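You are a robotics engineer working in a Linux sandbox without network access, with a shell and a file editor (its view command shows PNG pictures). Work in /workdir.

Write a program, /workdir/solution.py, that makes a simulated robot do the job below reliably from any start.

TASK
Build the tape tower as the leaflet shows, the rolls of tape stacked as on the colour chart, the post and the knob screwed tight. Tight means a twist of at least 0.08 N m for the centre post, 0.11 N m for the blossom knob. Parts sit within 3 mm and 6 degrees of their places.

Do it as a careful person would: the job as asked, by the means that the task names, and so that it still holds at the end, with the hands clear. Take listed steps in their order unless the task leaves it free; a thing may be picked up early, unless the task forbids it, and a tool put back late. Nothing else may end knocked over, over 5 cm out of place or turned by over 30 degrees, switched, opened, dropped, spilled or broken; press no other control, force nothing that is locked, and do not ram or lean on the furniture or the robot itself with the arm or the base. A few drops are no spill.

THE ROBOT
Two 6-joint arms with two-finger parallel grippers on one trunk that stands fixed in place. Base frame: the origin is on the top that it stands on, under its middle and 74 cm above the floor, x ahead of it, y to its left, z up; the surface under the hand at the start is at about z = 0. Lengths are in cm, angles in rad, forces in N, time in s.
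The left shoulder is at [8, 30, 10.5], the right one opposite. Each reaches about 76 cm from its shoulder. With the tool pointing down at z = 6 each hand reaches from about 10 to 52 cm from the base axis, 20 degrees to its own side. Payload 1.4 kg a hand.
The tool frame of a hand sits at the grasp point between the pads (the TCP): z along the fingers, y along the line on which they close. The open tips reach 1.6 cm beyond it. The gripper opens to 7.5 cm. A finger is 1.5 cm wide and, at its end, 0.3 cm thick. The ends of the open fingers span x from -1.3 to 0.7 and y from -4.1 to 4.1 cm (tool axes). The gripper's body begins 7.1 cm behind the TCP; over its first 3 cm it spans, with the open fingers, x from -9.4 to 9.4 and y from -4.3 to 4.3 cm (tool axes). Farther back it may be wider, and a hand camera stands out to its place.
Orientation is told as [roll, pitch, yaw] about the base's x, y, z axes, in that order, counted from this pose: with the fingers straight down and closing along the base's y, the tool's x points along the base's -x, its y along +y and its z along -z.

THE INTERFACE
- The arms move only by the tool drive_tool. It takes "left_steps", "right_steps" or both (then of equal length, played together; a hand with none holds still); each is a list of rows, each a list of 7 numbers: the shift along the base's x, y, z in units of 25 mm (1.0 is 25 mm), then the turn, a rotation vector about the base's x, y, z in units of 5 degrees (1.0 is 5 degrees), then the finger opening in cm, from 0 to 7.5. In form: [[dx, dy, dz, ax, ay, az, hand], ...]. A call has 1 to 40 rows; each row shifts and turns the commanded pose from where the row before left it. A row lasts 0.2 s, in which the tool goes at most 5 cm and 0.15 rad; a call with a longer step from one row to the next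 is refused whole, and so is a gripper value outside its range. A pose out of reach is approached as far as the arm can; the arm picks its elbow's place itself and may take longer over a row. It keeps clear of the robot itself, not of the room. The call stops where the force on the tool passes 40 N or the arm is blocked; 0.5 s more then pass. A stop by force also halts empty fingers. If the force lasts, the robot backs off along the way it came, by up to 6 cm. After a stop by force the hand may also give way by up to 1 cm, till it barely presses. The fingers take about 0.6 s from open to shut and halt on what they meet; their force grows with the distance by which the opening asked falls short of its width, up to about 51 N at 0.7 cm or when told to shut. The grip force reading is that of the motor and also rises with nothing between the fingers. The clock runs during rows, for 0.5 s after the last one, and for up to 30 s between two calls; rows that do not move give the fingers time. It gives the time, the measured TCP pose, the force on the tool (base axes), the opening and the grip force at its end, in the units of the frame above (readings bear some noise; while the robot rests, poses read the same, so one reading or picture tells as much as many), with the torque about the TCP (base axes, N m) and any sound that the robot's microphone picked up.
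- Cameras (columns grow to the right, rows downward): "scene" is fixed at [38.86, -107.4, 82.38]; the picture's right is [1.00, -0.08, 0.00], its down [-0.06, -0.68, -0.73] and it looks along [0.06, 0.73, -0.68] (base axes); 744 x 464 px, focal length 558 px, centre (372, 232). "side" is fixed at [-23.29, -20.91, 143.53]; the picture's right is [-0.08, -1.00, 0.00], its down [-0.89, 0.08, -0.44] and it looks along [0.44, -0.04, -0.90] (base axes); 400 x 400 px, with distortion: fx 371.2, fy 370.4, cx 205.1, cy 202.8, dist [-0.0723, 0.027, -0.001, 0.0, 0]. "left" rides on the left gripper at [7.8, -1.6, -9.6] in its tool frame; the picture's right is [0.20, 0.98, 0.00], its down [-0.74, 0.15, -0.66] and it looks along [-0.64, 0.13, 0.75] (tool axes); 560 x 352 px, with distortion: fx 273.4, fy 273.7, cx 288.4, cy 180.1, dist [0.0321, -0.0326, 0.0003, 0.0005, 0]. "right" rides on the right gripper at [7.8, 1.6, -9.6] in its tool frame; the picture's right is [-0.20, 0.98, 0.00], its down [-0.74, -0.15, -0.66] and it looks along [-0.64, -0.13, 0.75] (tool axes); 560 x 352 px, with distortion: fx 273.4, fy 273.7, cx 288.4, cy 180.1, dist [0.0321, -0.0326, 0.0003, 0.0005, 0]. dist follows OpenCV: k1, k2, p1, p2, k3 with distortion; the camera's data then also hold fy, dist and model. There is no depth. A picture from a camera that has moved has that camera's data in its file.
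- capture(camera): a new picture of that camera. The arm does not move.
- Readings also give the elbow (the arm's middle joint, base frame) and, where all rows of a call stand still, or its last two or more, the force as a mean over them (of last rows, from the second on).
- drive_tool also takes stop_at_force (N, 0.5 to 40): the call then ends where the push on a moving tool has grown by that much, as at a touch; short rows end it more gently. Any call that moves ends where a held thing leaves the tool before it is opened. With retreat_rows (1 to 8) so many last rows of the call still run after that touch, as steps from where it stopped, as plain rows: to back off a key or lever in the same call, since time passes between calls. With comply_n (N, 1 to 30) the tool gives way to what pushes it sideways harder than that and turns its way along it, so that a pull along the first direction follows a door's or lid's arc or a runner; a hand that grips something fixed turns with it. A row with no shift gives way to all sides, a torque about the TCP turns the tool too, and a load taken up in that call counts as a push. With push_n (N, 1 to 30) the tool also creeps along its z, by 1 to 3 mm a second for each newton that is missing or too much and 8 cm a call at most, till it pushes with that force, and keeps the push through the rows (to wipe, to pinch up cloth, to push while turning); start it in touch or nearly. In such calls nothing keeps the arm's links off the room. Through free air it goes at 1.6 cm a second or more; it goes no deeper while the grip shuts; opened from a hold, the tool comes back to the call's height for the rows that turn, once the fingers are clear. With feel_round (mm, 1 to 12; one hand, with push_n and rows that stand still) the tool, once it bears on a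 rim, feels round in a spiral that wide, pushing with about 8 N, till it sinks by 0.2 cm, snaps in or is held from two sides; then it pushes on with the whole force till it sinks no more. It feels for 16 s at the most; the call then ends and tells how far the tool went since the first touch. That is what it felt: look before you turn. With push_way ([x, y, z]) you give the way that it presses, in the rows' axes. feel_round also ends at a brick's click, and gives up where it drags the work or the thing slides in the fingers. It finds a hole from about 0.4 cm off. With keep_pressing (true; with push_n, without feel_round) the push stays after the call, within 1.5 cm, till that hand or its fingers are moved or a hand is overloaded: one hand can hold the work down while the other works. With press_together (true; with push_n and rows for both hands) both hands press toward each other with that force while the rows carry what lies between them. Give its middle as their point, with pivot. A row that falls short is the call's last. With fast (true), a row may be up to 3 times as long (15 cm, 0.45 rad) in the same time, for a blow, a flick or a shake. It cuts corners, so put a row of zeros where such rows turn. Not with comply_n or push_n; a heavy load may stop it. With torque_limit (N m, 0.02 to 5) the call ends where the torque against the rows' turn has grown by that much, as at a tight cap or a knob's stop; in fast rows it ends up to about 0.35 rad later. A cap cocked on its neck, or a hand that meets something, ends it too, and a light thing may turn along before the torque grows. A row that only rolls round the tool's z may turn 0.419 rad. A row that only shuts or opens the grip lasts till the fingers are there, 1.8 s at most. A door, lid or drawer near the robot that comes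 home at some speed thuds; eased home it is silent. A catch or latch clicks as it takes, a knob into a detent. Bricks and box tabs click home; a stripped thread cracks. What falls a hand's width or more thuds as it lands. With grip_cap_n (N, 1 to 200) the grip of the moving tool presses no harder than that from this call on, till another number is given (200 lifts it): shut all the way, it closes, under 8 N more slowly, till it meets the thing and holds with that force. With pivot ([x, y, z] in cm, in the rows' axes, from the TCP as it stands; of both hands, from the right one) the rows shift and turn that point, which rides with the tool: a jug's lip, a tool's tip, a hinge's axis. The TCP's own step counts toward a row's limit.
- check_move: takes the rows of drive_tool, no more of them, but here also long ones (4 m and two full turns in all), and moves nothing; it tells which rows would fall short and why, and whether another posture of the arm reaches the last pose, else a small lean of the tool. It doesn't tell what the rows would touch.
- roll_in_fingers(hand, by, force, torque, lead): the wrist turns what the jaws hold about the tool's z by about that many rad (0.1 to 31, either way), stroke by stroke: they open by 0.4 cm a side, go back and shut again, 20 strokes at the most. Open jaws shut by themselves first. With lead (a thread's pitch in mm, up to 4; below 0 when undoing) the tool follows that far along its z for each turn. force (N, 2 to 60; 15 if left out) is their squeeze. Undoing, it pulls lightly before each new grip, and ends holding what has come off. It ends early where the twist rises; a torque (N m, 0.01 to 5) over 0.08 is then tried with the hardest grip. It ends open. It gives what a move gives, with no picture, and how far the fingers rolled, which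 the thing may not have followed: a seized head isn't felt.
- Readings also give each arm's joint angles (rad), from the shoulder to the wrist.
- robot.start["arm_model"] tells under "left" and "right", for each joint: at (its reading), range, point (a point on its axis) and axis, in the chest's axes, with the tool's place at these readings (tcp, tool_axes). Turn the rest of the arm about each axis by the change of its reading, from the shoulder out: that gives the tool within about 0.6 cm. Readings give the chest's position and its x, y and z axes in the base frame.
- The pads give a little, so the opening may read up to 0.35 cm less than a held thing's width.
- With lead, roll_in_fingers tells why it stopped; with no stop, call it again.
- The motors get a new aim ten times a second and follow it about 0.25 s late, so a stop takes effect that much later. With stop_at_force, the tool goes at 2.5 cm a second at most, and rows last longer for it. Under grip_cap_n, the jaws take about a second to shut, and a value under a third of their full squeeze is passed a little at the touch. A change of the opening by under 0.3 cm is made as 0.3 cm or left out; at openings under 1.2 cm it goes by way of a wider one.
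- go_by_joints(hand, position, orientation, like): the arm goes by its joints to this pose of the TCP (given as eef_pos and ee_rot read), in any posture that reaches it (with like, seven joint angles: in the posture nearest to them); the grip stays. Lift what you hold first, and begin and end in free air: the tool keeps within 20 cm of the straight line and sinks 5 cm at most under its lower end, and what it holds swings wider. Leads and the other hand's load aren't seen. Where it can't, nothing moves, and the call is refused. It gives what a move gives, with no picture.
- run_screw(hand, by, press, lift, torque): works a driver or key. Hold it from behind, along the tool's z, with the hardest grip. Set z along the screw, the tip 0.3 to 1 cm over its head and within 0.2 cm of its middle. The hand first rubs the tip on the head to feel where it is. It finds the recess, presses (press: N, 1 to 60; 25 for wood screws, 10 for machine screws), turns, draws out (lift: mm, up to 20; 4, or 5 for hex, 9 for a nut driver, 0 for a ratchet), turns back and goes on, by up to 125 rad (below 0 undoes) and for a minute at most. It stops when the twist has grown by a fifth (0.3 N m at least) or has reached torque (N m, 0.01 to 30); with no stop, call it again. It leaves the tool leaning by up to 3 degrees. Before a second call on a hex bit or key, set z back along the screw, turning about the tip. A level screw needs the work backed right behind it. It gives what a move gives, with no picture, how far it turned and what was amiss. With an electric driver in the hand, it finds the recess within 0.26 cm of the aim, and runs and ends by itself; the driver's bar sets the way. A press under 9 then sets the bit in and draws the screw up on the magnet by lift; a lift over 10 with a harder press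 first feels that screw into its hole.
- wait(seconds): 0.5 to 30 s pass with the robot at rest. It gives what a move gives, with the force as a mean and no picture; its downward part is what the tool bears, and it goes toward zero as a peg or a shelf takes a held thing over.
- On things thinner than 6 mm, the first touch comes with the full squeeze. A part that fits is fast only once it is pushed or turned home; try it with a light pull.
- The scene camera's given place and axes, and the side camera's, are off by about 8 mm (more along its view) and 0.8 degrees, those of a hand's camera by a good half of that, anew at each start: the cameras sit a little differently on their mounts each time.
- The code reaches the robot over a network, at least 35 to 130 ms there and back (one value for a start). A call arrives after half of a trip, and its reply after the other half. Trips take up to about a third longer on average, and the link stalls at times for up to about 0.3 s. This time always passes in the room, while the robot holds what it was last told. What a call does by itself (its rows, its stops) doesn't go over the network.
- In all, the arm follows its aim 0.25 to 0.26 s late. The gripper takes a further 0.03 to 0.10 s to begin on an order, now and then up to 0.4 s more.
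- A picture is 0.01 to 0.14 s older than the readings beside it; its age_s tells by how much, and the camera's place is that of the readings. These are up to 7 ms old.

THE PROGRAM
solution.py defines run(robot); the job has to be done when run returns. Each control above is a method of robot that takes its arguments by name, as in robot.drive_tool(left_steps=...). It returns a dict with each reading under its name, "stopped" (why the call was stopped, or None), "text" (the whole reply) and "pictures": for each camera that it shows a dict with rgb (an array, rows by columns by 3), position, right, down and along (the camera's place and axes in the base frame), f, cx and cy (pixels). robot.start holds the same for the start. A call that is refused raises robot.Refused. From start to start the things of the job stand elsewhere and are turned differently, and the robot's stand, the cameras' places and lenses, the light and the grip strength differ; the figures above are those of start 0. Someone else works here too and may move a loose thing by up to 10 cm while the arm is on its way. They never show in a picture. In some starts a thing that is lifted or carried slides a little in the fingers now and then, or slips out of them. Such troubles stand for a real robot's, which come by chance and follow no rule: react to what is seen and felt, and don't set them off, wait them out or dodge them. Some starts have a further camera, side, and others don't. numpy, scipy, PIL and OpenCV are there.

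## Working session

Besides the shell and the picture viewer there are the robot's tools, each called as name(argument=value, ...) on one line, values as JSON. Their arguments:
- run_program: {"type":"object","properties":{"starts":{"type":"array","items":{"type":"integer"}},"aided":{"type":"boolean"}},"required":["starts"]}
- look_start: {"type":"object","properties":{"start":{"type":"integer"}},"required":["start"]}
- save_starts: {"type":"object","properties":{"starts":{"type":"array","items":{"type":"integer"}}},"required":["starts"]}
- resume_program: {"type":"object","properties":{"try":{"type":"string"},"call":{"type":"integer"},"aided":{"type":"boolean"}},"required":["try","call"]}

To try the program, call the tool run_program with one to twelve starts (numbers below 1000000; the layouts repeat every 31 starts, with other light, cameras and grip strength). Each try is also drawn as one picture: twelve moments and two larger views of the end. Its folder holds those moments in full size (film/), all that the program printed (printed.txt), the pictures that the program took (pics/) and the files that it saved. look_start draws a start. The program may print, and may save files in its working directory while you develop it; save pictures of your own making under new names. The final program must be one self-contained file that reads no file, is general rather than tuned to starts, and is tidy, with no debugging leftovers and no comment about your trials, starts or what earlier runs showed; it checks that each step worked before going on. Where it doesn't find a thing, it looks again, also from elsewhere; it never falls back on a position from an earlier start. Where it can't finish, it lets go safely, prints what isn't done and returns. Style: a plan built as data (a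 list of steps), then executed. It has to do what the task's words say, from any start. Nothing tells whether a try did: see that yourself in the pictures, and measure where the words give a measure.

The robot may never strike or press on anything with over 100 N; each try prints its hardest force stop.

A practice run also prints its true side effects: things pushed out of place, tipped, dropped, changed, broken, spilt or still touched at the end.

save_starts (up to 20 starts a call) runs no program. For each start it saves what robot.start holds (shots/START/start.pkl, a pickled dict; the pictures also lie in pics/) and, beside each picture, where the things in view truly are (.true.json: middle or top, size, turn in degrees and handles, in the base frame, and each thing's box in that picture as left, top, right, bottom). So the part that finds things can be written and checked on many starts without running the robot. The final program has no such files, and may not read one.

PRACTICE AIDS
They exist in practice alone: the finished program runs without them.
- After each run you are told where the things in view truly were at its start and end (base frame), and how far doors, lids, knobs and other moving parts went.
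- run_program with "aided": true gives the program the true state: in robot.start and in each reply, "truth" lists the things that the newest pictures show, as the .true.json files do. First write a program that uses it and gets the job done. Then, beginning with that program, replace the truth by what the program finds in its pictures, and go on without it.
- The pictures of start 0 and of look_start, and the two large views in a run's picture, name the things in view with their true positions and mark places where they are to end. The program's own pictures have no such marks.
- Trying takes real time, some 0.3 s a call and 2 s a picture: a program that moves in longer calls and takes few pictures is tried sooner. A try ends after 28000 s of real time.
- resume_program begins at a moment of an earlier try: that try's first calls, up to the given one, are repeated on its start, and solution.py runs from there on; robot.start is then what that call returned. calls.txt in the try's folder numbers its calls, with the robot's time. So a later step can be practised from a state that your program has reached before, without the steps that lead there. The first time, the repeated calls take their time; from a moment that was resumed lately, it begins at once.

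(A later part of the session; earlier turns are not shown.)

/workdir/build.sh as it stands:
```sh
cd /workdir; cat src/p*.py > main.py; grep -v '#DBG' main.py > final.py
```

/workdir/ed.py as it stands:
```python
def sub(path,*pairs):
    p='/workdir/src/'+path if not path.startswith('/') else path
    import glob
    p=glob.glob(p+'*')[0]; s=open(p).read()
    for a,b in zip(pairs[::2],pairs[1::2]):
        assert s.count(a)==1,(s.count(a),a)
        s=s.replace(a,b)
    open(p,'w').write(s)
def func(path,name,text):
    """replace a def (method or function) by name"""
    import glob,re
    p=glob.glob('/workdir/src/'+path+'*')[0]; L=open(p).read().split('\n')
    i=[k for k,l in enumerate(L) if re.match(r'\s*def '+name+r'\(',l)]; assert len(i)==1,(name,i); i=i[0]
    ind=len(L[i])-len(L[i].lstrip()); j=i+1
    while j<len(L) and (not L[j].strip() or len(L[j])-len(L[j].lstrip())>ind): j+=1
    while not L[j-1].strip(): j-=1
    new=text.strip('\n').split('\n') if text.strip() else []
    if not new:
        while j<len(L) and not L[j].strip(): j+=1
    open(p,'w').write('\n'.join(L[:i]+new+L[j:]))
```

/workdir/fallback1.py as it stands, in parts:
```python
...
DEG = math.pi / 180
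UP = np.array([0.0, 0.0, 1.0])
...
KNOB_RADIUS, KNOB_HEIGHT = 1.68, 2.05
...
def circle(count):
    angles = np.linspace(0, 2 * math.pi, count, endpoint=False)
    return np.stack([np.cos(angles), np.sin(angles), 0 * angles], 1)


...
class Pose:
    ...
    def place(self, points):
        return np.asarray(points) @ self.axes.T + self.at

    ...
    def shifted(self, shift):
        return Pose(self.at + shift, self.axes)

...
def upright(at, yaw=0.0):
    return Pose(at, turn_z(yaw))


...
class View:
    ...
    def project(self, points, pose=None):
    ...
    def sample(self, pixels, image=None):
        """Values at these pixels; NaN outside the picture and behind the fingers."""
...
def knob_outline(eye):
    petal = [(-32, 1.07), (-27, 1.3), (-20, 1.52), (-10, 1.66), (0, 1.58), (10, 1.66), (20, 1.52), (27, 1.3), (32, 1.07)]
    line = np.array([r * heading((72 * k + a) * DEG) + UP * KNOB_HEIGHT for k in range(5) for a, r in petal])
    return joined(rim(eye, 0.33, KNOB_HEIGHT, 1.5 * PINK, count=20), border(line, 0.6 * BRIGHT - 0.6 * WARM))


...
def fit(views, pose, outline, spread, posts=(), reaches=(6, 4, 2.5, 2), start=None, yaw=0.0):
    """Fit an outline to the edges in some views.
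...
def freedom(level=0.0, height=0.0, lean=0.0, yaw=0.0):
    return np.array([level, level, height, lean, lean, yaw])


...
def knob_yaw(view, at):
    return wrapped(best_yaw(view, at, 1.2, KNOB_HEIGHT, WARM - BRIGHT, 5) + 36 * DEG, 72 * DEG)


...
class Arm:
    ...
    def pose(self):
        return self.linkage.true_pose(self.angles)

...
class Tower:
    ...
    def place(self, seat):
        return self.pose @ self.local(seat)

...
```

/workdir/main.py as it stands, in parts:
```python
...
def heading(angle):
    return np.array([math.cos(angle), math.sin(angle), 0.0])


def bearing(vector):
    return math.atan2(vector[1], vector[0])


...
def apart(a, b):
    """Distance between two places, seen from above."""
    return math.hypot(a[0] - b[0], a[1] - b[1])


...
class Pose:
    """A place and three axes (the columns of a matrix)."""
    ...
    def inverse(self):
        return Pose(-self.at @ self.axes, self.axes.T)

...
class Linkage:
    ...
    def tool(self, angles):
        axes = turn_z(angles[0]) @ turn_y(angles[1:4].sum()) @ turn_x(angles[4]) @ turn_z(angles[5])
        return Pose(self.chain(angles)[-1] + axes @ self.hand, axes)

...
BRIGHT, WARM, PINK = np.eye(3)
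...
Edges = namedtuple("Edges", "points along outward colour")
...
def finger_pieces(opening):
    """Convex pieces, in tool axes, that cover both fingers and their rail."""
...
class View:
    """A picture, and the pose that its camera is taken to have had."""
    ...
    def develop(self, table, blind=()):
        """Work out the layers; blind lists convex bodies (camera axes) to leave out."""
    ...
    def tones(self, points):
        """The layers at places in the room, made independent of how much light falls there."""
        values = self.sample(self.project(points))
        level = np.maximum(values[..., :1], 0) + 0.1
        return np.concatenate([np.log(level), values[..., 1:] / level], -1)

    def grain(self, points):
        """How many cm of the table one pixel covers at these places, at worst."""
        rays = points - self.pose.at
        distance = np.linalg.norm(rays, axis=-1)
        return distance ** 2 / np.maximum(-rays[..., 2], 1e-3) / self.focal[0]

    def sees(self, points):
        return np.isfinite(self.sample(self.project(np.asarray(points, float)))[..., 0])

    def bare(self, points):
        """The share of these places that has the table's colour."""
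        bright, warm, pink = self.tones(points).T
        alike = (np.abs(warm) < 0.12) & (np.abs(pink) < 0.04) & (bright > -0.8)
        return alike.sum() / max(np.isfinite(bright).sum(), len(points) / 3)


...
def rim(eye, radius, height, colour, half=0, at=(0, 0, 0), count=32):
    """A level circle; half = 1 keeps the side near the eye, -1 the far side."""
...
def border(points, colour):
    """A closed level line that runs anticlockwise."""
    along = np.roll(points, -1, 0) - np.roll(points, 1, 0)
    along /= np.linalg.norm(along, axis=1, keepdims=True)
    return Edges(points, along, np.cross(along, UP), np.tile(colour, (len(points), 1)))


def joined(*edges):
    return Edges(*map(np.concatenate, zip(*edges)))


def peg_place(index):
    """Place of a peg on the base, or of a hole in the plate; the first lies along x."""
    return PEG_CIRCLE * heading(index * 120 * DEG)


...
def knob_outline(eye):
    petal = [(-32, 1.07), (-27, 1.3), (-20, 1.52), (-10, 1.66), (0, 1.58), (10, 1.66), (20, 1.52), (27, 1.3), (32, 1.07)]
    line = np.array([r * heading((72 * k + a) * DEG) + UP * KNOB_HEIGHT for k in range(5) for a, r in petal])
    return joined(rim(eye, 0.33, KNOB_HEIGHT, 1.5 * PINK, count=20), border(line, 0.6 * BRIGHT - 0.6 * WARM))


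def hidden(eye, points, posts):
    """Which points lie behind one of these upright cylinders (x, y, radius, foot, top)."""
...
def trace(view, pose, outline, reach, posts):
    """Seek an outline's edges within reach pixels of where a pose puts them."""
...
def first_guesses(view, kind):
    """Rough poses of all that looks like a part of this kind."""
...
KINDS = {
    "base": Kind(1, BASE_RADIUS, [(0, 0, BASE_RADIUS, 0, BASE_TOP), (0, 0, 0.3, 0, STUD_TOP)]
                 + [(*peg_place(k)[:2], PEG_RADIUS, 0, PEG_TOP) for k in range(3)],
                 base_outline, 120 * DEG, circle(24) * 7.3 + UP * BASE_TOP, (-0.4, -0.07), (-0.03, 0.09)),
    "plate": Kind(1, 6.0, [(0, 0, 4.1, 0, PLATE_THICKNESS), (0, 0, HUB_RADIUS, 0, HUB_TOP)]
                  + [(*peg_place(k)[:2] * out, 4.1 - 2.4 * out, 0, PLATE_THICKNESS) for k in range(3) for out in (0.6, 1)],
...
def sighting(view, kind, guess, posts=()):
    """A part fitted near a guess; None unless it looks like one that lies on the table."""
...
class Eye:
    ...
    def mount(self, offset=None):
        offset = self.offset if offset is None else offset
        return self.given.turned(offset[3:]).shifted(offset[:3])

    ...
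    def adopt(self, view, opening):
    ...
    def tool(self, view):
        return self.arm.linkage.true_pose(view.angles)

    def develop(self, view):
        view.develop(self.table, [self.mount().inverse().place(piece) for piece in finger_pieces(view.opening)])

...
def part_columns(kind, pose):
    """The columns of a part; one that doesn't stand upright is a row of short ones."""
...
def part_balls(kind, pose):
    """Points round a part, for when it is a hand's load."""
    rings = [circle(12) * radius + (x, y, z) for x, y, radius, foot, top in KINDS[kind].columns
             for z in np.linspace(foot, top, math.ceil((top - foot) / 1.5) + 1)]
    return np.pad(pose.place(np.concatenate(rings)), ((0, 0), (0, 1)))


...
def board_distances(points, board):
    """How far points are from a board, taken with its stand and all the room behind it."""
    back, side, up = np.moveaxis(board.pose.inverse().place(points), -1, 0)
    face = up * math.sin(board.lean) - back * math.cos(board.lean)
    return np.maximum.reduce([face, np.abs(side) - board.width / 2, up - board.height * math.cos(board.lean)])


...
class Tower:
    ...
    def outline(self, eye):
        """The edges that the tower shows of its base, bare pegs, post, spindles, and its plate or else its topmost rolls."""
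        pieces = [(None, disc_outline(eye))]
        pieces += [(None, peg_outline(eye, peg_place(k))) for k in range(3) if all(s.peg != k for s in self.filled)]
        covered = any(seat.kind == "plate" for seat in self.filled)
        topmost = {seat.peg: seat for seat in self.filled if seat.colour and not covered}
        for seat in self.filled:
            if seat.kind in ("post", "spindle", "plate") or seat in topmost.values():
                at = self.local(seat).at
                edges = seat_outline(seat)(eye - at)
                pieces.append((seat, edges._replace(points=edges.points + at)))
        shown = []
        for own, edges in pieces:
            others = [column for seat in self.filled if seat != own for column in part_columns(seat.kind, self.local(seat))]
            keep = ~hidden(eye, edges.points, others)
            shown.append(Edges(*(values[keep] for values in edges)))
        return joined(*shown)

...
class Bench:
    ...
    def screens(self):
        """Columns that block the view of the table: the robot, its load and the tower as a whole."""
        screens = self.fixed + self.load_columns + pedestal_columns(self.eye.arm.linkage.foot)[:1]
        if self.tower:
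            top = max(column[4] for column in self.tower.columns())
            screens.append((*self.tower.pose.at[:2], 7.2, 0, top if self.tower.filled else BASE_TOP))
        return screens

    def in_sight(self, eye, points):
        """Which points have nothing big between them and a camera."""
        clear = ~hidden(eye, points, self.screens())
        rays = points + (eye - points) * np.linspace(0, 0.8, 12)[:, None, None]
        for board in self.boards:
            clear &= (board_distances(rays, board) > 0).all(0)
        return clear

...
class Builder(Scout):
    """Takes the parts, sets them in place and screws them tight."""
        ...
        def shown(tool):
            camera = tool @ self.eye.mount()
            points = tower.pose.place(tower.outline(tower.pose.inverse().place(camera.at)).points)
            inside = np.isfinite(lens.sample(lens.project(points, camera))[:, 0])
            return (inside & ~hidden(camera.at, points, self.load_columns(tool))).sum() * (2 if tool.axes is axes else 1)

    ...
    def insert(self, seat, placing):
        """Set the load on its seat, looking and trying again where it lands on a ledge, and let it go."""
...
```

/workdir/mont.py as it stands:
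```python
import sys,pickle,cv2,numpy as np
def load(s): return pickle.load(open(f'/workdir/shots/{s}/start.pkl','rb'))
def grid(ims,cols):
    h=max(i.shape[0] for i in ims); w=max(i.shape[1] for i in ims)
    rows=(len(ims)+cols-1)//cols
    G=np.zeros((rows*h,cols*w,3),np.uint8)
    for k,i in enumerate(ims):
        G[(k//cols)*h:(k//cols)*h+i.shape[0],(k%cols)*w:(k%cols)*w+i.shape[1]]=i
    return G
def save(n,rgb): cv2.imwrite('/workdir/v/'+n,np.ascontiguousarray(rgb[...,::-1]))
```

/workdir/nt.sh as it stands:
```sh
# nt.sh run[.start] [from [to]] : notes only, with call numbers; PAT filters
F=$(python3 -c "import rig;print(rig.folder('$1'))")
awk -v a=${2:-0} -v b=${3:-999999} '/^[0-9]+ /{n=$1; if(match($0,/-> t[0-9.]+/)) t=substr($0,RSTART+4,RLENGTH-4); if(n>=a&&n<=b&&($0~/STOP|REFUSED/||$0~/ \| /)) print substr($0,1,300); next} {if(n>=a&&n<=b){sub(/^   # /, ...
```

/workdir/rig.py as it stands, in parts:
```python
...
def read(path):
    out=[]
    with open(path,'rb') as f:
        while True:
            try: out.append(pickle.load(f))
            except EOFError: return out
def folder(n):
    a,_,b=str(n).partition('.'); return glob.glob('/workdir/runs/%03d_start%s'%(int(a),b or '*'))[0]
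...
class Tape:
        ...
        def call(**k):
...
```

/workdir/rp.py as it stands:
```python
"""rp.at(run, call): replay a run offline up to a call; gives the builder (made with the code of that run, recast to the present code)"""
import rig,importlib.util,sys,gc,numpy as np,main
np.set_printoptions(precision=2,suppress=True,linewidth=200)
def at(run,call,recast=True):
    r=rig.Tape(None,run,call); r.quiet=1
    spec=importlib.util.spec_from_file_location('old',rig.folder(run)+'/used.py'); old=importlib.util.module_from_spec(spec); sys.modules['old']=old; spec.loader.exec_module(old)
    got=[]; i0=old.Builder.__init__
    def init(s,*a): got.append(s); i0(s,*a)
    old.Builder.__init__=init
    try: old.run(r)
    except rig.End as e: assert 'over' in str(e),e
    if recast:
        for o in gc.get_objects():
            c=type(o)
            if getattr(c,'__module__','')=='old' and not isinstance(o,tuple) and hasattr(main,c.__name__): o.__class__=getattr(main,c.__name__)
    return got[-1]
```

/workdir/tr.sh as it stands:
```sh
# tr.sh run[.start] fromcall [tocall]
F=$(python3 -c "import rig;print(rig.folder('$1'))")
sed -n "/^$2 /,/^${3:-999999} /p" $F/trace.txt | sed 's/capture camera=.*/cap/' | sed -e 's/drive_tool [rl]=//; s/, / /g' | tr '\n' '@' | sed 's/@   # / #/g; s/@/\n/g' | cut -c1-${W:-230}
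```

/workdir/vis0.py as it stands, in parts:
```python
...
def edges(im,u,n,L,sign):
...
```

```bash
cd /workdir && sh nt.sh 40.53 | grep -A32 'fetch knob' | cut -c1-170; echo; sh nt.sh 40.54 | sed -n '/DONE put the top/,$p' | grep -v -E " (tower|inhand) " | cut -c1-230 | head -90
```

```text
912 fetch knob [35.37 -.38 .01] r 42 [45.26 15.] 5.85 True
914 hover True [-.01 0 .01]
917 near [.09 .14 -.16] .55 71 [-.02 0 .01] .48 31
920 hold [-.03 .1 .76]
924 tower [.05 -.12 -.01] -.1 z -.05 .75 38
924 inhand [.01 .02 0] [0 . 1.1] .37 18 [.07 .02 -.04] [0 . -4.3] .40 20
926 tower [.01 0 .] -.1 z -.05 .75 39
926 inhand [.01 -.02 0] [. . -1.3] .39 19 [.03 -.02 -.02] [. . -1.3] .45 22
934 FELT .85
935 tower [-.03 .04 -.01] .0 z -.06 .76 42
935 inhand [-.08 0 .07] [. . -1.8] .37 18 [-.07 -.01 .07] [. . -2.2] .35 17
938 tower [.01 0 .] -.0 z -.06 .69 35
938 inhand [.01 .03 0] [0 . .2] .36 18 [.02 .03 -.01] [0 . 1.3] .45 22
947 REST knob .46 [-.06 .]
951 CONFIRM knob [. . .29] .1 .32 21
953 overlook [41.75 -21.29 -.08] 104.7 .74 78
953 CONFIRM knob [. . .] .0 .00 0
953 TROUBLE set the blossom knob on the post the part is not at its place
956 overlook [41.78 -21.39 -.09] 104.1 .60 73
1002 TROUBLE set the blossom knob on the post the part is nowhere to be seen
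1005 overlook [41.79 -21.34 -.08] 104.5 .57 66
1051 TROUBLE set the blossom knob on the post the part is nowhere to be seen
1054 overlook [41.79 -21.27 -.13] 104.5 .69 79
1100 TROUBLE set the blossom knob on the post the part is nowhere to be seen
1103 overlook [41.81 -21.38 -.13] 104.5 .72 85
1149 TROUBLE set the blossom knob on the post the part is nowhere to be seen
1152 overlook [41.85 -21.38 -.15] 104.5 .66 77
1198 TROUBLE set the blossom knob on the post the part is nowhere to be seen
1201 overlook [41.81 -21.34 -.13] 104.7 .73 88

853 DONE put the top plate on
854 fetch knob [66.77 24.63 .] r 61 [-5.06 35.] 5.85 False
856 hover True [-.02 -.03 .04]
859 near [.27 -.07 -.11] .60 78 [.01 . -.01] .55 36
862 hold [-.07 .16 .91]
863 aside [48. 27. .]
879 fetch knob [48.28 27. 0] r 42 [-4.08 15.] 5.85 True
881 hover False [. . .]
882 fetch knob [48.28 27. 0] r 42 [-34.08 15.] 5.85 True
884 hover False [. . .]
887 fetch knob [48. 27.09 .] r 42 [26.02 10.] 5.85 True
889 hover False [. . .]
890 fetch knob [48. 27.09 .] r 42 [-63.98 15.] 5.85 True
892 hover False [. . .]
895 fetch knob [47.96 27.18 .] r 42 [71.14 15.] 5.85 True
897 hover False [. . .]
898 fetch knob [47.96 27.18 .] r 42 [-93.86 15.] 5.85 True
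900 hover False [. . .]
903 fetch knob [47.94 27.05 .] r 42 [-259.04 15.] 5.85 True
905 hover False [. . .]
906 fetch knob [47.94 27.05 .] r 42 [-4.04 15.] 5.85 True
908 hover False [. . .]
911 fetch knob [47.93 27. .] r 42 [-34.1 15.] 5.85 True
913 hover False [. . .]
914 fetch knob [47.93 27. .] r 42 [-64.1 15.] 5.85 True
916 hover False [. . .]
919 fetch knob [47.95 27.09 .] r 42 [26.02 10.] 5.85 True
921 hover False [. . .]
922 fetch knob [47.95 27.09 .] r 42 [71.02 15.] 5.85 True
924 hover False [. . .]
927 fetch knob [47.93 27.03 .] r 42 [-94.06 15.] 5.85 True
929 hover False [. . .]
930 fetch knob [47.93 27.03 .] r 42 [-259.06 15.] 5.85 True
932 hover True [.15 -.22 .09]
935 near [.05 .05 -.1] .65 85 [.02 .01 0] .83 54
938 hold [.03 .01 .66]
939 TROUBLE set the blossom knob on the post the part doesn't get there
942 overlook [35.36 15.03 .] 14.8 .60 71
955 FELT 1.00
969 REST knob .42 [-.06 .]
973 CONFIRM knob [.01 0 .32] .2 .34 22
975 overlook [35.49 15.14 -.01] 14.5 .70 71
975 CONFIRM knob [. . .] .0 .00 0
975 TROUBLE set the blossom knob on the post the part is not at its place
978 overlook [35.6 15.26 -.02] 15.0 .66 78
1017 drive_tool l=n40 d[3.11, -69.13, -.03] r[-.2, -14.9, -223.8] w5.5 -> t1148.8 [14.99, -14.78, 18.49] F[-.6, -.9, .2] T[.0, .03, .01] w5.52/0.1 | left hand out of reach, approached as far as the ar
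1018 drive_tool l=n2 d[-9.08, -2.16, -.42] r[-1.4, -1.0, -15.2] w5.5 REFUSED row 1 steps farther than a row can; nothing moved
1018 TROUBLE set the blossom knob on the post row 1 steps farther than a row can; nothing moved
1021 overlook [35.54 15.16 -.03] 15.1 .65 75
1044 drive_tool l=n30 d[-27.15, -62.23, .07] r[-7.5, -10.9, -119.9] w6.7 -> t1206.3 [14.76, -14.87, 18.05] F[-1.6, 6.9, -3.9] T[-.04, -.03, .02] w6.7/0.0 | left hand out of reach, approached as far as
1044 TROUBLE set the blossom knob on the post the arm fell short
1047 overlook [35.52 15.12 -.03] 15.0 .64 74
1085 drive_tool l=n6 d[-10.6, -2.86, -.31] r[-1.4, -1.0, -17.0] w7.5 -> t1289.8 [12.98, -15.1, 18.36] F[-.2, -3.4, 1.9] T[.06, .04, .01] w7.5/0.0 | left hand out of reach, approached as far as the arm
1085 TROUBLE set the blossom knob on the post the arm fell short
1088 overlook [35.5 15.16 -.05] 15.1 .66 73
1117 drive_tool l=n37 d[15.95, 73.66, .04] r[7.0, 6.1, 100.4] w7.5 -> t1336.4 [6.7, -16.92, 17.77] F[.1, -1.1, .4] T[.07, -.01, .0] w7.5/0.0 | left hand out of reach, approached as far as the arm can:
1117 TROUBLE set the blossom knob on the post the arm fell short
1119 drive_tool l=n12 d[13.37, 25.7, -1.63] r[19.0, 6.2, 37.8] w7.5 -> t1339.5 [6.7, -16.89, 17.76] F[-.3, -.9, -.1] T[.0, -.02, .02] w7.5/0.0 | left hand out of reach, approached as far as the arm ca
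1119 TROUBLE get the hand into free air the arm fell short
1120 drive_tool l=n2 d[.02, .03, 3.0] r[-.0, .0, .0] w7.5 -> t1340.3 [6.7, -16.89, 17.76] F[.9, -.4, .8] T[.01, -.03, .01] w7.5/0.1 | left hand out of reach, approached as far as the arm can: row 1 (r
1121 drive_tool l=n18 d[16.29, 38.17, 2.35] r[15.7, 9.4, 62.8] w7.5 -> t1341.1 [6.7, -16.89, 17.76] F[.6, .3, .5] T[.03, -.03, .0] w7.5/0.1 | left hand out of reach, approached as far as the arm can: 
1121 TROUBLE let go safely the arm fell short
```

```bash
cd /workdir && cat > t41.py <<'EOF'
import rig,sys,numpy as np,cv2
from mont import save,grid
ims=[]
for a in sys.argv[2:]:
    run,n=a.split(':'); t=rig.read(rig.folder(run)+'/tape.pkl'); r=t[int(n)][2]; im=list(r['pictures'].values())[0]['rgb'].copy(); cv2.putText(im,a,(4,14),0,.5,(255,0,0)); ims.append(im)
save('a.png',grid(ims,int(sys.argv[1])))
EOF
python3 t41.py 3 40.53:951 40.53:953 40.54:881 40.54:973 40.54:975 40.54:932; sh tr.sh 40.54 1017 1018 | cut -c1-700; W=900 sh tr.sh 40.54 1117 1117 | head -1
```

```text
1017 n40 d[3.11 -69.13 -0.03] r[-0.2 -14.9 -223.8] w5.5 -> t1148.8 [14.99 -14.78 18.49] F[-0.6 -0.9 0.2] T[0.0 0.03 0.01] w5.52/0.1 | left hand out of reach approached as far as the arm can: row 38 (row 38: the arm would meet the 
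1018 n2 d[-9.08 -2.16 -0.42] r[-1.4 -1.0 -15.2] w5.5 REFUSED row 1 steps farther than a row can; nothing moved
1117 n37 d[15.95 73.66 0.04] r[7.0 6.1 100.4] w7.5 -> t1336.4 [6.7 -16.92 17.77] F[0.1 -1.1 0.4] T[0.07 -0.01 0.0] w7.5/0.0 | left hand out of reach approached as far as the arm can: row 1 (row 1: the arm would meet the other arm; short by 2.7 cm and 0.035 rad) #TROUBLE set the blossom knob on the post the arm fell short
```

View /workdir/v/a.png

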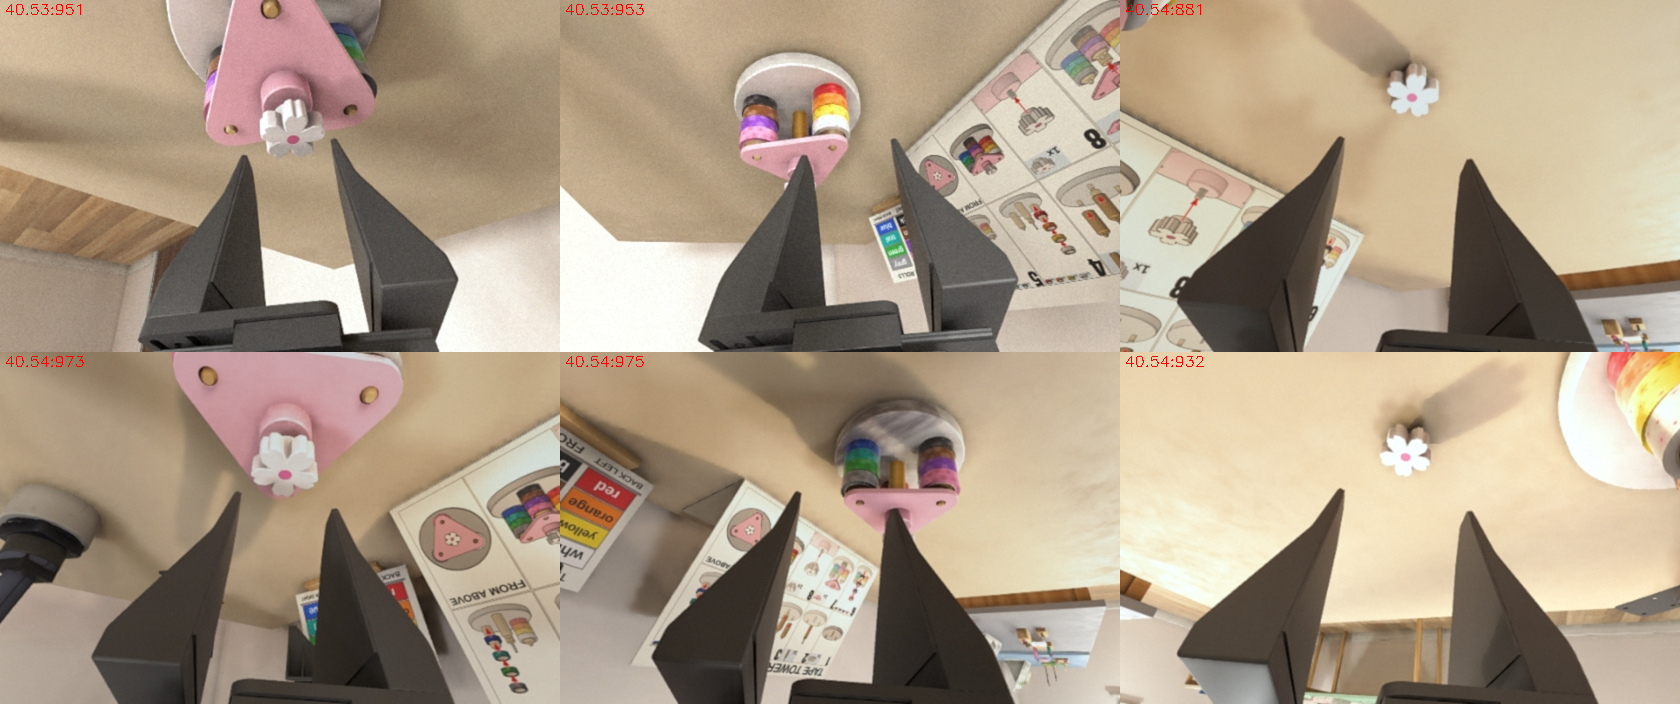

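```bash
cd /workdir && cat > t42.py <<'EOF'
# cache of views (with builder state) for knob tests
import rp,sys,pickle,re,rig,glob; from main import *
import copy
def harvest(run,want):
    """replay a run, keeping the views at the calls in want"""
    out={}
    import importlib.util
    r=rig.Tape(None,run,max(want)+1); r.quiet=1
    spec=importlib.util.spec_from_file_location('old',rig.folder(run)+'/used.py'); old=importlib.util.module_from_spec(spec); sys.modules['old']=old; spec.loader.exec_module(old)
    got=[]; i0=old.Builder.__init__; l0=old.Eye.look
    def init(s,*a): got.append(s); i0(s,*a)
    def look(s):
        v=l0(s)
        if r.n in want:
            B=got[-1]; P=lambda p:(p.at,p.axes)
            out[r.n]=dict(layers=v.layers.astype(np.float16),rgb=v.rgb.astype(np.uint8),focal=v.focal,centre=v.centre,dist=v.dist,pose=P(v.pose),
               parts=[(p.kind,P(p.pose)) for p in B.bench.parts],tower=P(B.bench.tower.pose) if B.bench.tower else None,load=B.load and (B.load.kind,P(s.tool(v)@B.hold)),tag=want[r.n])
        return v
    old.Builder.__init__=init; old.Eye.look=look
    import io,contextlib
    with contextlib.redirect_stdout(io.StringIO()):
        try: old.run(r)
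        except rig.End: pass
    return out
def view(d):
    v=View.__new__(View); v.layers=d['layers'].astype(np.float32); v.rgb=d['rgb'].astype(np.float32); v.focal,v.centre,v.dist=d['focal'],d['centre'],d['dist']; v.pose=Pose(*d['pose']); return v
if __name__=='__main__':
    run=sys.argv[1]; want={}; knob=False
    for l in open(rig.folder(run)+'/trace.txt'):
        if re.match(r'\d+ ',l): n=int(l.split()[0])
        elif '# fetch' in l: knob='knob' in l
        elif 'DONE set the blossom' in l or 'not at its place' in l and knob: break
        elif knob:
            for t in ('hover','near','inhand','CONFIRM'):
                if '# '+t in l and sum(x==t for x in want.values())<(8 if t=='hover' else 2): want[n]=t
    if want: pickle.dump(harvest(run,want),open(f'/workdir/kn/{run}.pkl','wb'))
EOF
mkdir -p kn; export OMP_NUM_THREADS=1 OPENBLAS_NUM_THREADS=1; nproc; time (for r in 40.53 40.54 40.50 40.51 40.52 40.57 39.42 39.45 39.46 39.47 37.32 37.33 37.34 37.35 37.37 37.75 37.79; do echo $r; done | xargs -P 4 -n1 python3 t42.py); ls kn | wc -l
```

```text
1
Still running in the background as job /tmp/bash_jobs.1000/24f88dcdc6de (pid 11521).
```

```bash
cd /workdir; ls kn; cat /tmp/bash_jobs.1000/24f88dcdc6de/rc /tmp/bash_jobs.1000/24f88dcdc6de/stderr 2>/dev/null | tail; ps aux | grep t42 | head -5
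```

```text
37.32.pkl
37.33.pkl
37.34.pkl
37.35.pkl
37.37.pkl
37.75.pkl
37.79.pkl
39.42.pkl
39.45.pkl
39.46.pkl
39.47.pkl
40.50.pkl
40.51.pkl
40.52.pkl
40.53.pkl
40.54.pkl
40.57.pkl
0

real	9m40.953s
user	18m42.753s
sys	0m16.633s
agent    11588  0.0  0.0   4320  2668 ?        S    21:14   0:00 grep t42
```

```bash
cd /workdir
cat > t43.py <<'EOF'
from t42 import *
from mont import save,grid
D={f[3:-4]:pickle.load(open(f,'rb')) for f in sorted(glob.glob('kn/*.pkl'))}
def knob(d):
    if d['tag']=='inhand': return Pose(*d['load'][1])
    if d['tag']=='CONFIRM': return Pose(*d['tower']).shifted(UP*11.05)
    k=[Pose(*p) for kind,p in d['parts'] if kind=='knob']; return k[0] if k else None
if __name__=='__main__':
    ims=[]; acc=[]
    g=np.stack(np.meshgrid(np.linspace(-2.2,2.2,221),np.linspace(-2.2,2.2,221),indexing='ij'),-1)
    for run,ds in D.items():
        for n,d in ds.items():
            if d['tag']!='near': continue
            v=view(d); p=knob(d); p=upright(p.at,knob_yaw(v,p.at)); f=fit([v],p,knob_outline,freedom(.5,.2,yaw=.2))
            for k in range(5):
                q=upright(f.pose.at,f.pose.yaw+k*72*DEG); acc.append(np.nan_to_num(v.sample(v.project(q.place(np.dstack([g,g[...,0]*0+KNOB_HEIGHT]))),v.rgb)))
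            im=acc[-1].astype(np.uint8).copy(); ims.append(im); break
    m=np.mean(acc,0); m=((m-m.min())/(m.max()-m.min())*255).astype(np.uint8); m=cv2.resize(m,None,fx=2,fy=2)
    for x,y,_ in knob_outline(np.zeros(3)).points: cv2.circle(m,(int((y+2.2)*100.2+.5),int((x+2.2)*100.2+.5)),2,(255,0,0),-1)
    save('a.png',np.hstack([m,grid(ims[:8],4)]))
EOF
python3 t43.py && echo ok
```

```text
ok
```

View /workdir/v/a.png

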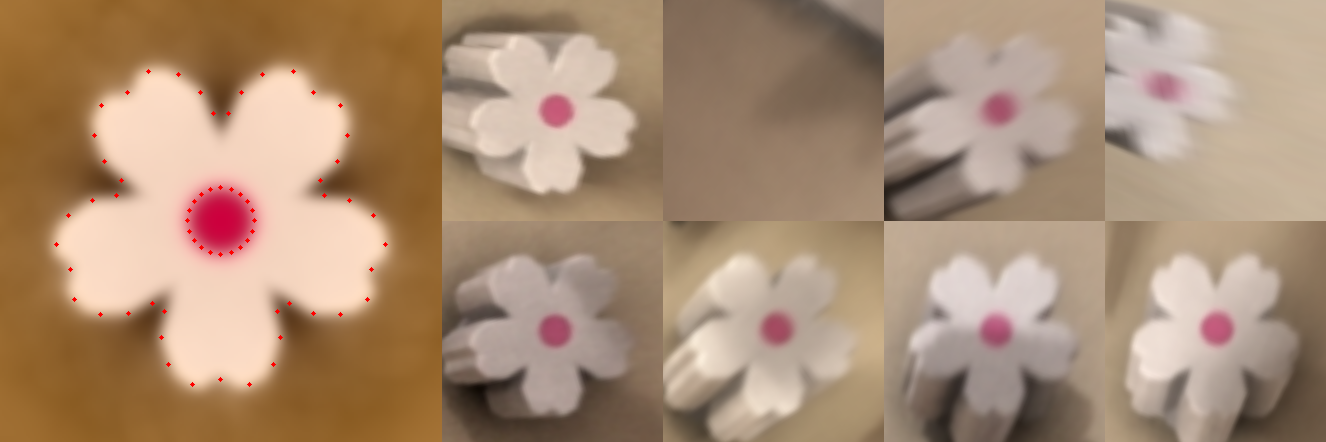

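```bash
cd /workdir && cat > t44.py <<'EOF'
from t43 import *
import main
def variant(limit,colour,dense,dot=20):
    petal = [(-32, 1.07), (-27, 1.3), (-20, 1.52), (-10, 1.66), (0, 1.58), (10, 1.66), (20, 1.52), (27, 1.3), (32, 1.07)]
    if dense: petal=[(-33,1.0),(-30,1.18),(-26,1.36),(-20,1.53),(-14,1.63),(-7,1.66),(7,1.66),(14,1.63),(20,1.53),(26,1.36),(30,1.18),(33,1.0)]
    line = np.array([r * heading((72 * k + a) * DEG) + UP * KNOB_HEIGHT for k in range(5) for a, r in petal])
    def o(eye):
        e=border(line,colour); keep=e.outward@heading(bearing(eye))<limit
        return joined(rim(eye, 0.33, KNOB_HEIGHT, 1.5 * PINK, count=dot),Edges(*(x[keep] for x in e)))
    return o
C=0.6*BRIGHT-0.6*WARM
V={'old':variant(2,C,0),'far':variant(0.1,C,0),'dense':variant(0.1,C,1),'dense-.2':variant(-0.2,C,1),'warm':variant(0.1,.4*BRIGHT-1.2*WARM,1),'warmpink':variant(0.1,.5*BRIGHT-WARM-.7*PINK,1)}
res={k:{} for k in V}; bad=[]
for run,ds in D.items():
    for n,d in ds.items():
        p=knob(d)
        if p is None: continue
        v=view(d); 
        if d['tag']!='inhand': p=upright(p.at,knob_yaw(v,p.at))
        for k,o in V.items():
            f=fit([v],p,o,freedom(.3,.3,yaw=.2),(),(8,5,2.5,2)); res[k].setdefault(d['tag'],[]).append(f.share)
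        if d['tag']=='hover':
            sk=np.nanmedian(v.tones(f.pose.place(KINDS['knob'].skin)),0); g=[x for x in first_guesses(v,'knob') if apart(x.at,p.at)<1.5]
            if not sighting(v,'knob',p) or not g: print(run,n,'old %.2f new %.2f'%(res['old']['hover'][-1],f.share),sk,len(g),'%.2f'%v.bare(p.at+np.concatenate([circle(24)*(1.68+o) for o in (1.4,2.2)])))
for k in V: print(k,{t:np.percentile(s,[0,10,30,50]).round(2).tolist() for t,s in res[k].items()})
EOF
python3 t44.py 2>&1 | grep -v Warn
```

```text
37.33 979 old 0.00 new 0.00 [-0.02  0.01 -0.  ] 0 1.00
40.54 881 old 0.65 new 0.77 [ 0.35 -0.36  0.03] 1 0.94
40.54 884 old 0.72 new 0.83 [ 0.39 -0.35  0.03] 1 0.94
40.54 889 old 0.80 new 0.71 [ 0.42 -0.36  0.03] 1 0.98
40.54 892 old 0.62 new 0.63 [ 0.4  -0.36  0.03] 1 0.94
40.54 897 old 0.82 new 0.77 [ 0.35 -0.36  0.03] 1 0.92
40.54 900 old 0.55 new 0.75 [ 0.38 -0.36  0.03] 1 0.92
40.54 905 old 0.83 new 0.73 [ 0.35 -0.36  0.03] 1 0.98
old {'hover': [0.0, 0.62, 0.68, 0.74], 'near': [0.0, 0.55, 0.68, 0.69], 'inhand': [0.29, 0.35, 0.4, 0.43], 'CONFIRM': [0.0, 0.31, 0.48, 0.62]}
far {'hover': [0.0, 0.66, 0.73, 0.79], 'near': [0.0, 0.61, 0.69, 0.72], 'inhand': [0.33, 0.38, 0.41, 0.49], 'CONFIRM': [0.0, 0.41, 0.62, 0.71]}
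dense {'hover': [0.0, 0.67, 0.73, 0.76], 'near': [0.06, 0.65, 0.69, 0.74], 'inhand': [0.28, 0.34, 0.42, 0.45], 'CONFIRM': [0.0, 0.4, 0.64, 0.72]}
dense-.2 {'hover': [0.0, 0.66, 0.71, 0.76], 'near': [0.06, 0.64, 0.67, 0.7], 'inhand': [0.26, 0.37, 0.43, 0.48], 'CONFIRM': [0.0, 0.39, 0.62, 0.72]}
warm {'hover': [0.0, 0.67, 0.72, 0.75], 'near': [0.0, 0.6, 0.64, 0.68], 'inhand': [0.35, 0.37, 0.42, 0.48], 'CONFIRM': [0.0, 0.45, 0.64, 0.73]}
warmpink {'hover': [0.0, 0.66, 0.72, 0.76], 'near': [0.0, 0.64, 0.66, 0.69], 'inhand': [0.3, 0.34, 0.42, 0.47], 'CONFIRM': [0.0, 0.41, 0.63, 0.75]}
```

```bash
cd /workdir && cat > /tmp/e.py <<'EOF'
from ed import *
sub('p2', '''    return joined(rim(eye, 0.33, KNOB_HEIGHT, 1.5 * PINK, count=20), border(line, 0.6 * BRIGHT - 0.6 * WARM))''',
'''    petals = border(line, 0.5 * BRIGHT - WARM)
    return joined(rim(eye, 0.33, KNOB_HEIGHT, 1.5 * PINK, count=20), only(petals, petals.outward @ heading(bearing(eye)) < 0.1))''',
'''def peg_place(index):''', '''def only(edges, keep):
    return Edges(*(values[keep] for values in edges))


def peg_place(index):''')
sub('p5', '''            keep = ~hidden(eye, edges.points, others)
            shown.append(Edges(*(values[keep] for values in edges)))''', '''            shown.append(only(edges, ~hidden(eye, edges.points, others)))''')
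EOF
PYTHONPATH=/workdir python3 /tmp/e.py; sh build.sh
cat > t45.py <<'EOF'
# t45 run kind x y : how a part at a true place shows in all views up to call n
import rig,main,numpy as np,cv2,sys,rp
from main import *
from mont import save,grid
run,kind,x,y,upto=sys.argv[1:6]; L=KINDS[kind]
tape=rig.read(rig.folder(run)+'/tape.pkl')
first=next(int(l.split()[0]) for l in open(rig.folder(run)+'/trace.txt') if 'check_move' in l)
B=rp.at(run,first-1); print([(p.kind,p.pose.at.round(0)[:2].tolist()) for p in B.bench.parts if p.kind!='roll'],B.bench.tower.pose.at,B.eye.table)
P=np.array([float(x),float(y),0]); ims=[]; w=7.5
for n,(name,k,r) in enumerate(tape[:int(upto)]):
    if name=='drive_tool' and not isinstance(r,str): w=r[B.arm.side+'_width']
    if name=='capture':
        v=B.eye.adopt(View(r['pictures'][B.arm.side]),w)
        if v.sees(P+L.skin).mean()>.6 and v.grain(P)<.3 and len(ims)<12:
            g=[x for x in first_guesses(v,kind) if apart(x.at,P)<3]; g0=g[0] if g else upright(P); s=sighting(v,kind,g0)
            f=fit([v],g0,L.outline,freedom(1,.3),(),(10,5,2.5,2))
            print(n,v.pose.at.round(0),'%.2f'%v.grain(P),'sight',B.bench.in_sight(v.pose.at,P[None]+UP)[0],'bare %.2f'%v.bare(g0.at+np.concatenate([circle(24)*(L.radius+o) for o in (1.4,2.2)])),bool(s),len(g),'%.2f %d'%f[1:],np.nanmedian(v.tones(f.pose.place(L.skin)),0))
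            x,y=v.project(P+3*UP).astype(int); im=np.pad(v.rgb.astype(np.uint8),((90,90),(90,90),(0,0)))[y:y+180,x:x+180]; ims.append(im)
save('a.png',grid(ims,6))
EOF
export OMP_NUM_THREADS=1 OPENBLAS_NUM_THREADS=1; python3 t45.py 40.56 spindle 24.5 -17.3 400; sh nt.sh 40.56 | grep -E "fetch|hover|TROUB" | cut -c1-120 | head -30
```

```text
[('plate', [67.0, -31.0]), ('post', [55.0, -24.0]), ('spindle', [31.0, 13.0]), ('spindle', [51.0, -15.0]), ('knob', [34.0, 7.0]), ('spindle', [23.0, -17.0])] [ 41.56 -21.28  -0.11] [204.58 177.85 139.06]
5 [  8. -19.  26.] 0.13 sight True bare 0.79 False 1 0.10 5 [ 0.14  0.32 -0.08]
7 [ 30. -23.  24.] 0.10 sight True bare 0.79 True 1 0.73 38 [-0.34  0.4  -0.04]
9 [ 15. -21.  26.] 0.11 sight True bare 0.81 False 1 0.10 5 [ 0.05  0.4  -0.07]
11 [ 19. -10.  25.] 0.10 sight True bare 0.90 False 1 0.27 14 [ 0.09  0.3  -0.07]
15 [ 24. -37.  21.] 0.15 sight True bare 0.81 True 1 0.65 33 [-0.22  0.33 -0.06]
19 [ 16. -48.  24.] 0.25 sight True bare 0.82 False 1 0.43 22 [-0.22  0.35 -0.06]
35 [  2. -10.  26.] 0.18 sight True bare 0.73 False 0 0.33 17 [ 0.42 -0.22 -0.01]
70 [ 44. -30.  17.] 0.18 sight True bare 0.85 True 1 0.67 34 [-0.43  0.45 -0.02]
92 [ 44. -30.  17.] 0.18 sight True bare 0.83 True 1 0.80 41 [-0.47  0.45 -0.02]
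112 [ 44. -30.  17.] 0.18 sight True bare 0.83 True 1 0.75 38 [-0.45  0.46 -0.03]
131 [ 44. -30.  17.] 0.18 sight True bare 0.83 True 1 0.76 39 [-0.52  0.47 -0.02]
151 [ 44. -30.  17.] 0.18 sight True bare 0.69 True 1 0.71 36 [-0.36  0.45 -0.03]
38 fetch post [55.28 -23.76 0] r 50 [7.22 15.] 4.5 True
40 hover True [.11 -.05 .02]
203 fetch spindle [51.53 -15.32 .03] r 48 [17.86 15.] 5.2 True
205 hover False [. . .]
206 fetch spindle [51.53 -15.32 .03] r 48 [-12.14 15.] 5.2 True
208 hover True [.04 .07 -.03]
238 fetch spindle [31.34 13.33 0] r 50 [59.67 15.] 5.2 True
240 hover True [-.02 .1 -.04]
283 fetch spindle [23.12 -16.93 0] r 22 [37.33 15.] 5.2 True
285 hover False [. . .]
331 TROUBLE set a spindle on the front peg the part is nowhere to be seen
380 TROUBLE set a spindle on the front peg the part is nowhere to be seen
429 TROUBLE set a spindle on the front peg the part is nowhere to be seen
478 TROUBLE set a spindle on the front peg the part is nowhere to be seen
527 TROUBLE set a spindle on the front peg the part is nowhere to be seen
568 TROUBLE set a spindle on the front peg the part can't be reached
```

```bash
cd /workdir && cp v/a.png v/b.png; python3 t41.py 2 40.56:285 40.56:205; python3 - <<'EOF'
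import cv2,numpy as np
a,b=cv2.imread('/workdir/v/a.png'),cv2.imread('/workdir/v/b.png'); cv2.imwrite('/workdir/v/a.png',np.vstack([a[:,:b.shape[1]],b]))
EOF
```

```text
(no output)
```

View /workdir/v/a.png

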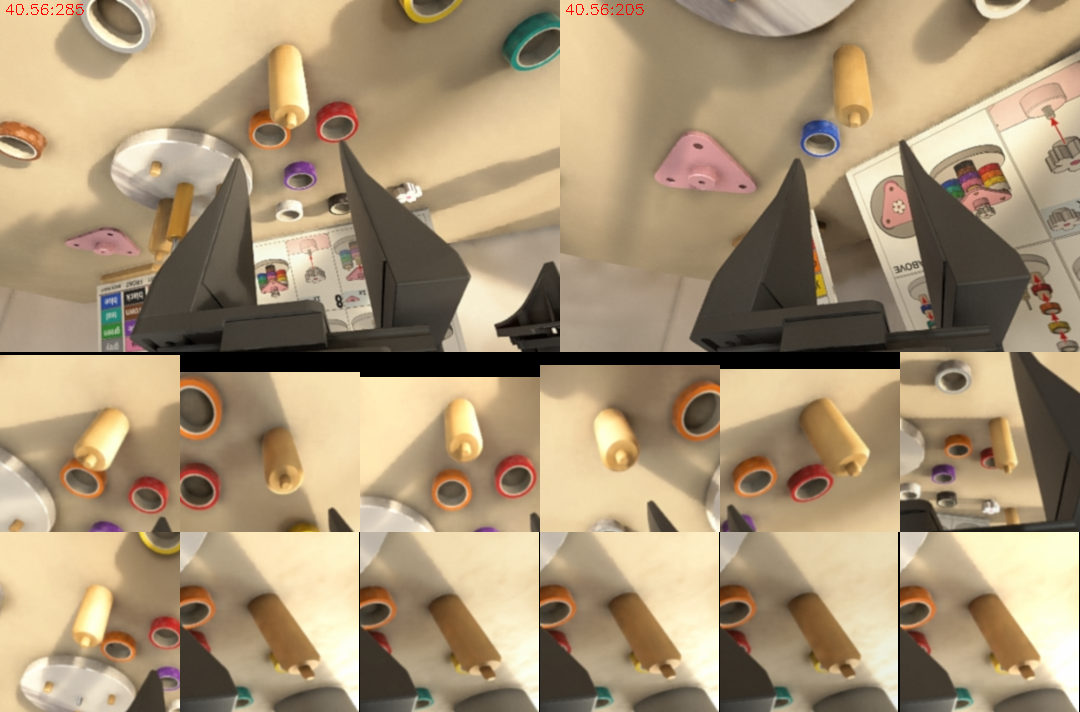

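```bash
cd /workdir && cat > t46.py <<'EOF'
# cache: survey + hover views of a run, with the survey's parts -> cv/run.pkl
import rp,rig,sys,pickle,re,io,contextlib,os; from main import *
def build(run):
    L=open(rig.folder(run)+'/trace.txt').read().split('\n')
    first=next(int(l.split()[0]) for l in L if 'check_move' in l)
    with contextlib.redirect_stdout(io.StringIO()): B=rp.at(run,first-1)
    hov={}; n=0
    for l in L:
        if re.match(r'\d+ ',l): n=int(l.split()[0])
        elif '# fetch' in l: m=re.search(r'fetch (\w+) \[(.*?)\]',l); cur=(m[1],np.array(m[2].split(),float))
        elif '# haul' in l: cur=None
        elif '# hover' in l and cur and cur[0] in KINDS and sum(x[0]==cur[0] for x in hov.values())<6: hov[n]=cur
    tape=rig.read(rig.folder(run)+'/tape.pkl'); out=[]; w=7.5; s=B.arm.side; P=lambda p:(p.at,p.axes)
    for n,(name,k,r) in enumerate(tape):
        if name=='drive_tool' and not isinstance(r,str): w=r[s+'_width']
        if name=='capture' and s in r['pictures'] and (n<first or n in hov):
            pic=r['pictures'][s]; v=B.eye.adopt(View(pic),w)
            out.append(dict(n=n,pic=pic,pose=P(v.pose),blind=[B.eye.mount().inverse().place(x) for x in finger_pieces(w)],hover=hov.get(n)))
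    b=B.bench
    pickle.dump(dict(views=out,table=B.eye.table,parts=[(p.kind,P(p.pose)) for p in b.parts],tower=P(b.tower.pose),screens=b.screens(),boards=[(P(x.pose),)+tuple(x[1:4]) for x in b.boards]),open(f'cv/{run}.pkl','wb'))
def load(run):
    d=pickle.load(open(f'/workdir/cv/{run}.pkl','rb'))
    for e in d['views']:
        v=View(e['pic']); v.pose=Pose(*e['pose']); v.develop(d['table'],e['blind']); e['view']=v
    return d
if __name__=='__main__':
    for run in sys.argv[1:]:
        if not os.path.exists(f'cv/{run}.pkl'): build(run)
EOF
mkdir -p cv; export OMP_NUM_THREADS=1 OPENBLAS_NUM_THREADS=1; time (ls -d runs/03[679]_* runs/040_* | sed 's/runs.0//; s/_start/./' | grep -v -E "39.43|39.50|37.89" | xargs -P 2 -n1 python3 t46.py 2>&1 | tail -5); ls cv | wc -l
```

```text
25
real	6m6.096s
user	11m31.403s
sys	0m19.221s
```

```bash
cd /workdir && cat > t47.py <<'EOF'
# recall / false positives of kinds on the cv cache
import sys,glob,pickle,warnings; warnings.simplefilter('ignore')
from t46 import *
from mont import save,grid
kinds=sys.argv[1].split(','); runs=sys.argv[2:] or sorted(f[3:-4] for f in glob.glob('cv/*.pkl'))
S={k:dict(n=0,guess=0,fit=0,both=0,hn=0,hok=0,fp=[],skin=[],share=[],miss=[]) for k in kinds}
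def crop(v,P,t):
    x,y=v.project(P+2*UP).astype(int); im=np.pad(v.rgb.astype(np.uint8),((60,60),(60,60),(0,0)))[max(y,0):max(y,0)+120,max(x,0):max(x,0)+120].copy(); cv2.putText(im,t,(1,10),0,.33,(255,0,0)); return im
for run in runs:
    d=load(run); parts=[(k,Pose(*p)) for k,p in d['parts']]; tower=Pose(*d['tower']); boards=[Board(Pose(*b[0]),*b[1:],None) for b in d['boards']]
    for e in d['views']:
        v=e['view']
        for kind in kinds:
            s=S[kind]; L=KINDS[kind]
            if e['hover']:
                if e['hover'][0]!=kind: continue
                p=upright(e['hover'][1]); p=next((q for k,q in parts if k==kind and apart(q.at,p.at)<1.5),p)
                g=[x for x in first_guesses(v,kind) if apart(x.at,p.at)<1.5]; ok=any(sighting(v,kind,x) for x in [p]+g); s['hn']+=1; s['hok']+=ok
                if not ok: s['miss'].insert(0,crop(v,p.at,f"H {run}:{e['n']}"))
                continue
            def clear(P):
                return not hidden(v.pose.at,P[None]+UP,d['screens'])[0] and all((board_distances(P+UP+(v.pose.at-P)*np.linspace(0,.8,12)[:,None],b)>0).all() for b in boards)
            G=[g for g in first_guesses(v,kind) if clear(g.at)]
            for k,p in parts:
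                others=[c for k2,q in parts if q is not p for c in part_columns(k2,q)]+d['screens']; pts=part_balls(k,p)[:,:3]
                if k!=kind or v.grain(p.at)>.2 or (v.sees(pts)&~hidden(v.pose.at,pts+.1*UP,others)).mean()<.9: continue
                g=[x for x in G if apart(x.at,p.at)<1.5]; a=sighting(v,kind,p,others); b=bool(g and sighting(v,kind,g[0],others))
                s['n']+=1; s['guess']+=bool(g); s['fit']+=bool(a); s['both']+=b
                f=fit([v],p,L.outline,freedom(.5,.1,yaw=.1),others,(5,2.5,2)); s['share'].append(f.share); s['skin'].append(np.nanmedian(v.tones(f.pose.place(L.skin)),0))
                if not b: s['miss'].append(crop(v,p.at,f"{run}:{e['n']} g{len(g)} {f.share:.2f}"))
            for g in G:
                if all(apart(g.at,p.at)>2.5 for k,p in parts if k==kind):
                    x=sighting(v,kind,g,d['screens'])
                    if x and all(apart(x.pose.at,p.at)>2.5 for k,p in parts if k==kind): s['fp'].append(crop(v,x.pose.at,f"FP {run}:{e['n']}"))
ims=[]
for k,s in S.items():
    print(k,{a:s[a] for a in('n','guess','fit','both','hn','hok')},'fp',len(s['fp']),'share',np.percentile(s['share'],[2,10,50]).round(2),'skin',np.nanpercentile(s['skin'],[0,3,50,97,100],axis=0).T.round(2)[1:].tolist())
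    ims+=s['miss'][:24//len(kinds)]+s['fp'][:12//len(kinds)]
save('a.png',grid(ims,12))
EOF
export OMP_NUM_THREADS=1 OPENBLAS_NUM_THREADS=1; time python3 t47.py spindle,post,knob,plate
```

```text
spindle {'n': 107, 'guess': 105, 'fit': 99, 'both': 101, 'hn': 84, 'hok': 80} fp 0 share [0.41 0.61 0.75] skin [[-0.23, 0.07, 0.38, 0.47, 0.5], [-0.13, -0.08, -0.04, -0.02, -0.01]]
post {'n': 38, 'guess': 38, 'fit': 38, 'both': 38, 'hn': 25, 'hok': 24} fp 0 share [0.69 0.73 0.82] skin [[0.65, 0.69, 0.75, 0.84, 0.85], [-0.13, -0.12, -0.11, -0.09, -0.09]]
knob {'n': 34, 'guess': 34, 'fit': 34, 'both': 34, 'hn': 33, 'hok': 28} fp 0 share [0.64 0.69 0.82] skin [[-0.34, -0.29, -0.2, -0.15, -0.15], [0.01, 0.03, 0.04, 0.05, 0.05]]
plate {'n': 12, 'guess': 12, 'fit': 12, 'both': 12, 'hn': 28, 'hok': 28} fp 0 share [0.73 0.76 0.8 ] skin [[-0.06, -0.06, -0.01, 0.03, 0.04], [0.18, 0.18, 0.19, 0.19, 0.19]]
real	1m28.772s
user	1m28.825s
sys	0m0.555s
```

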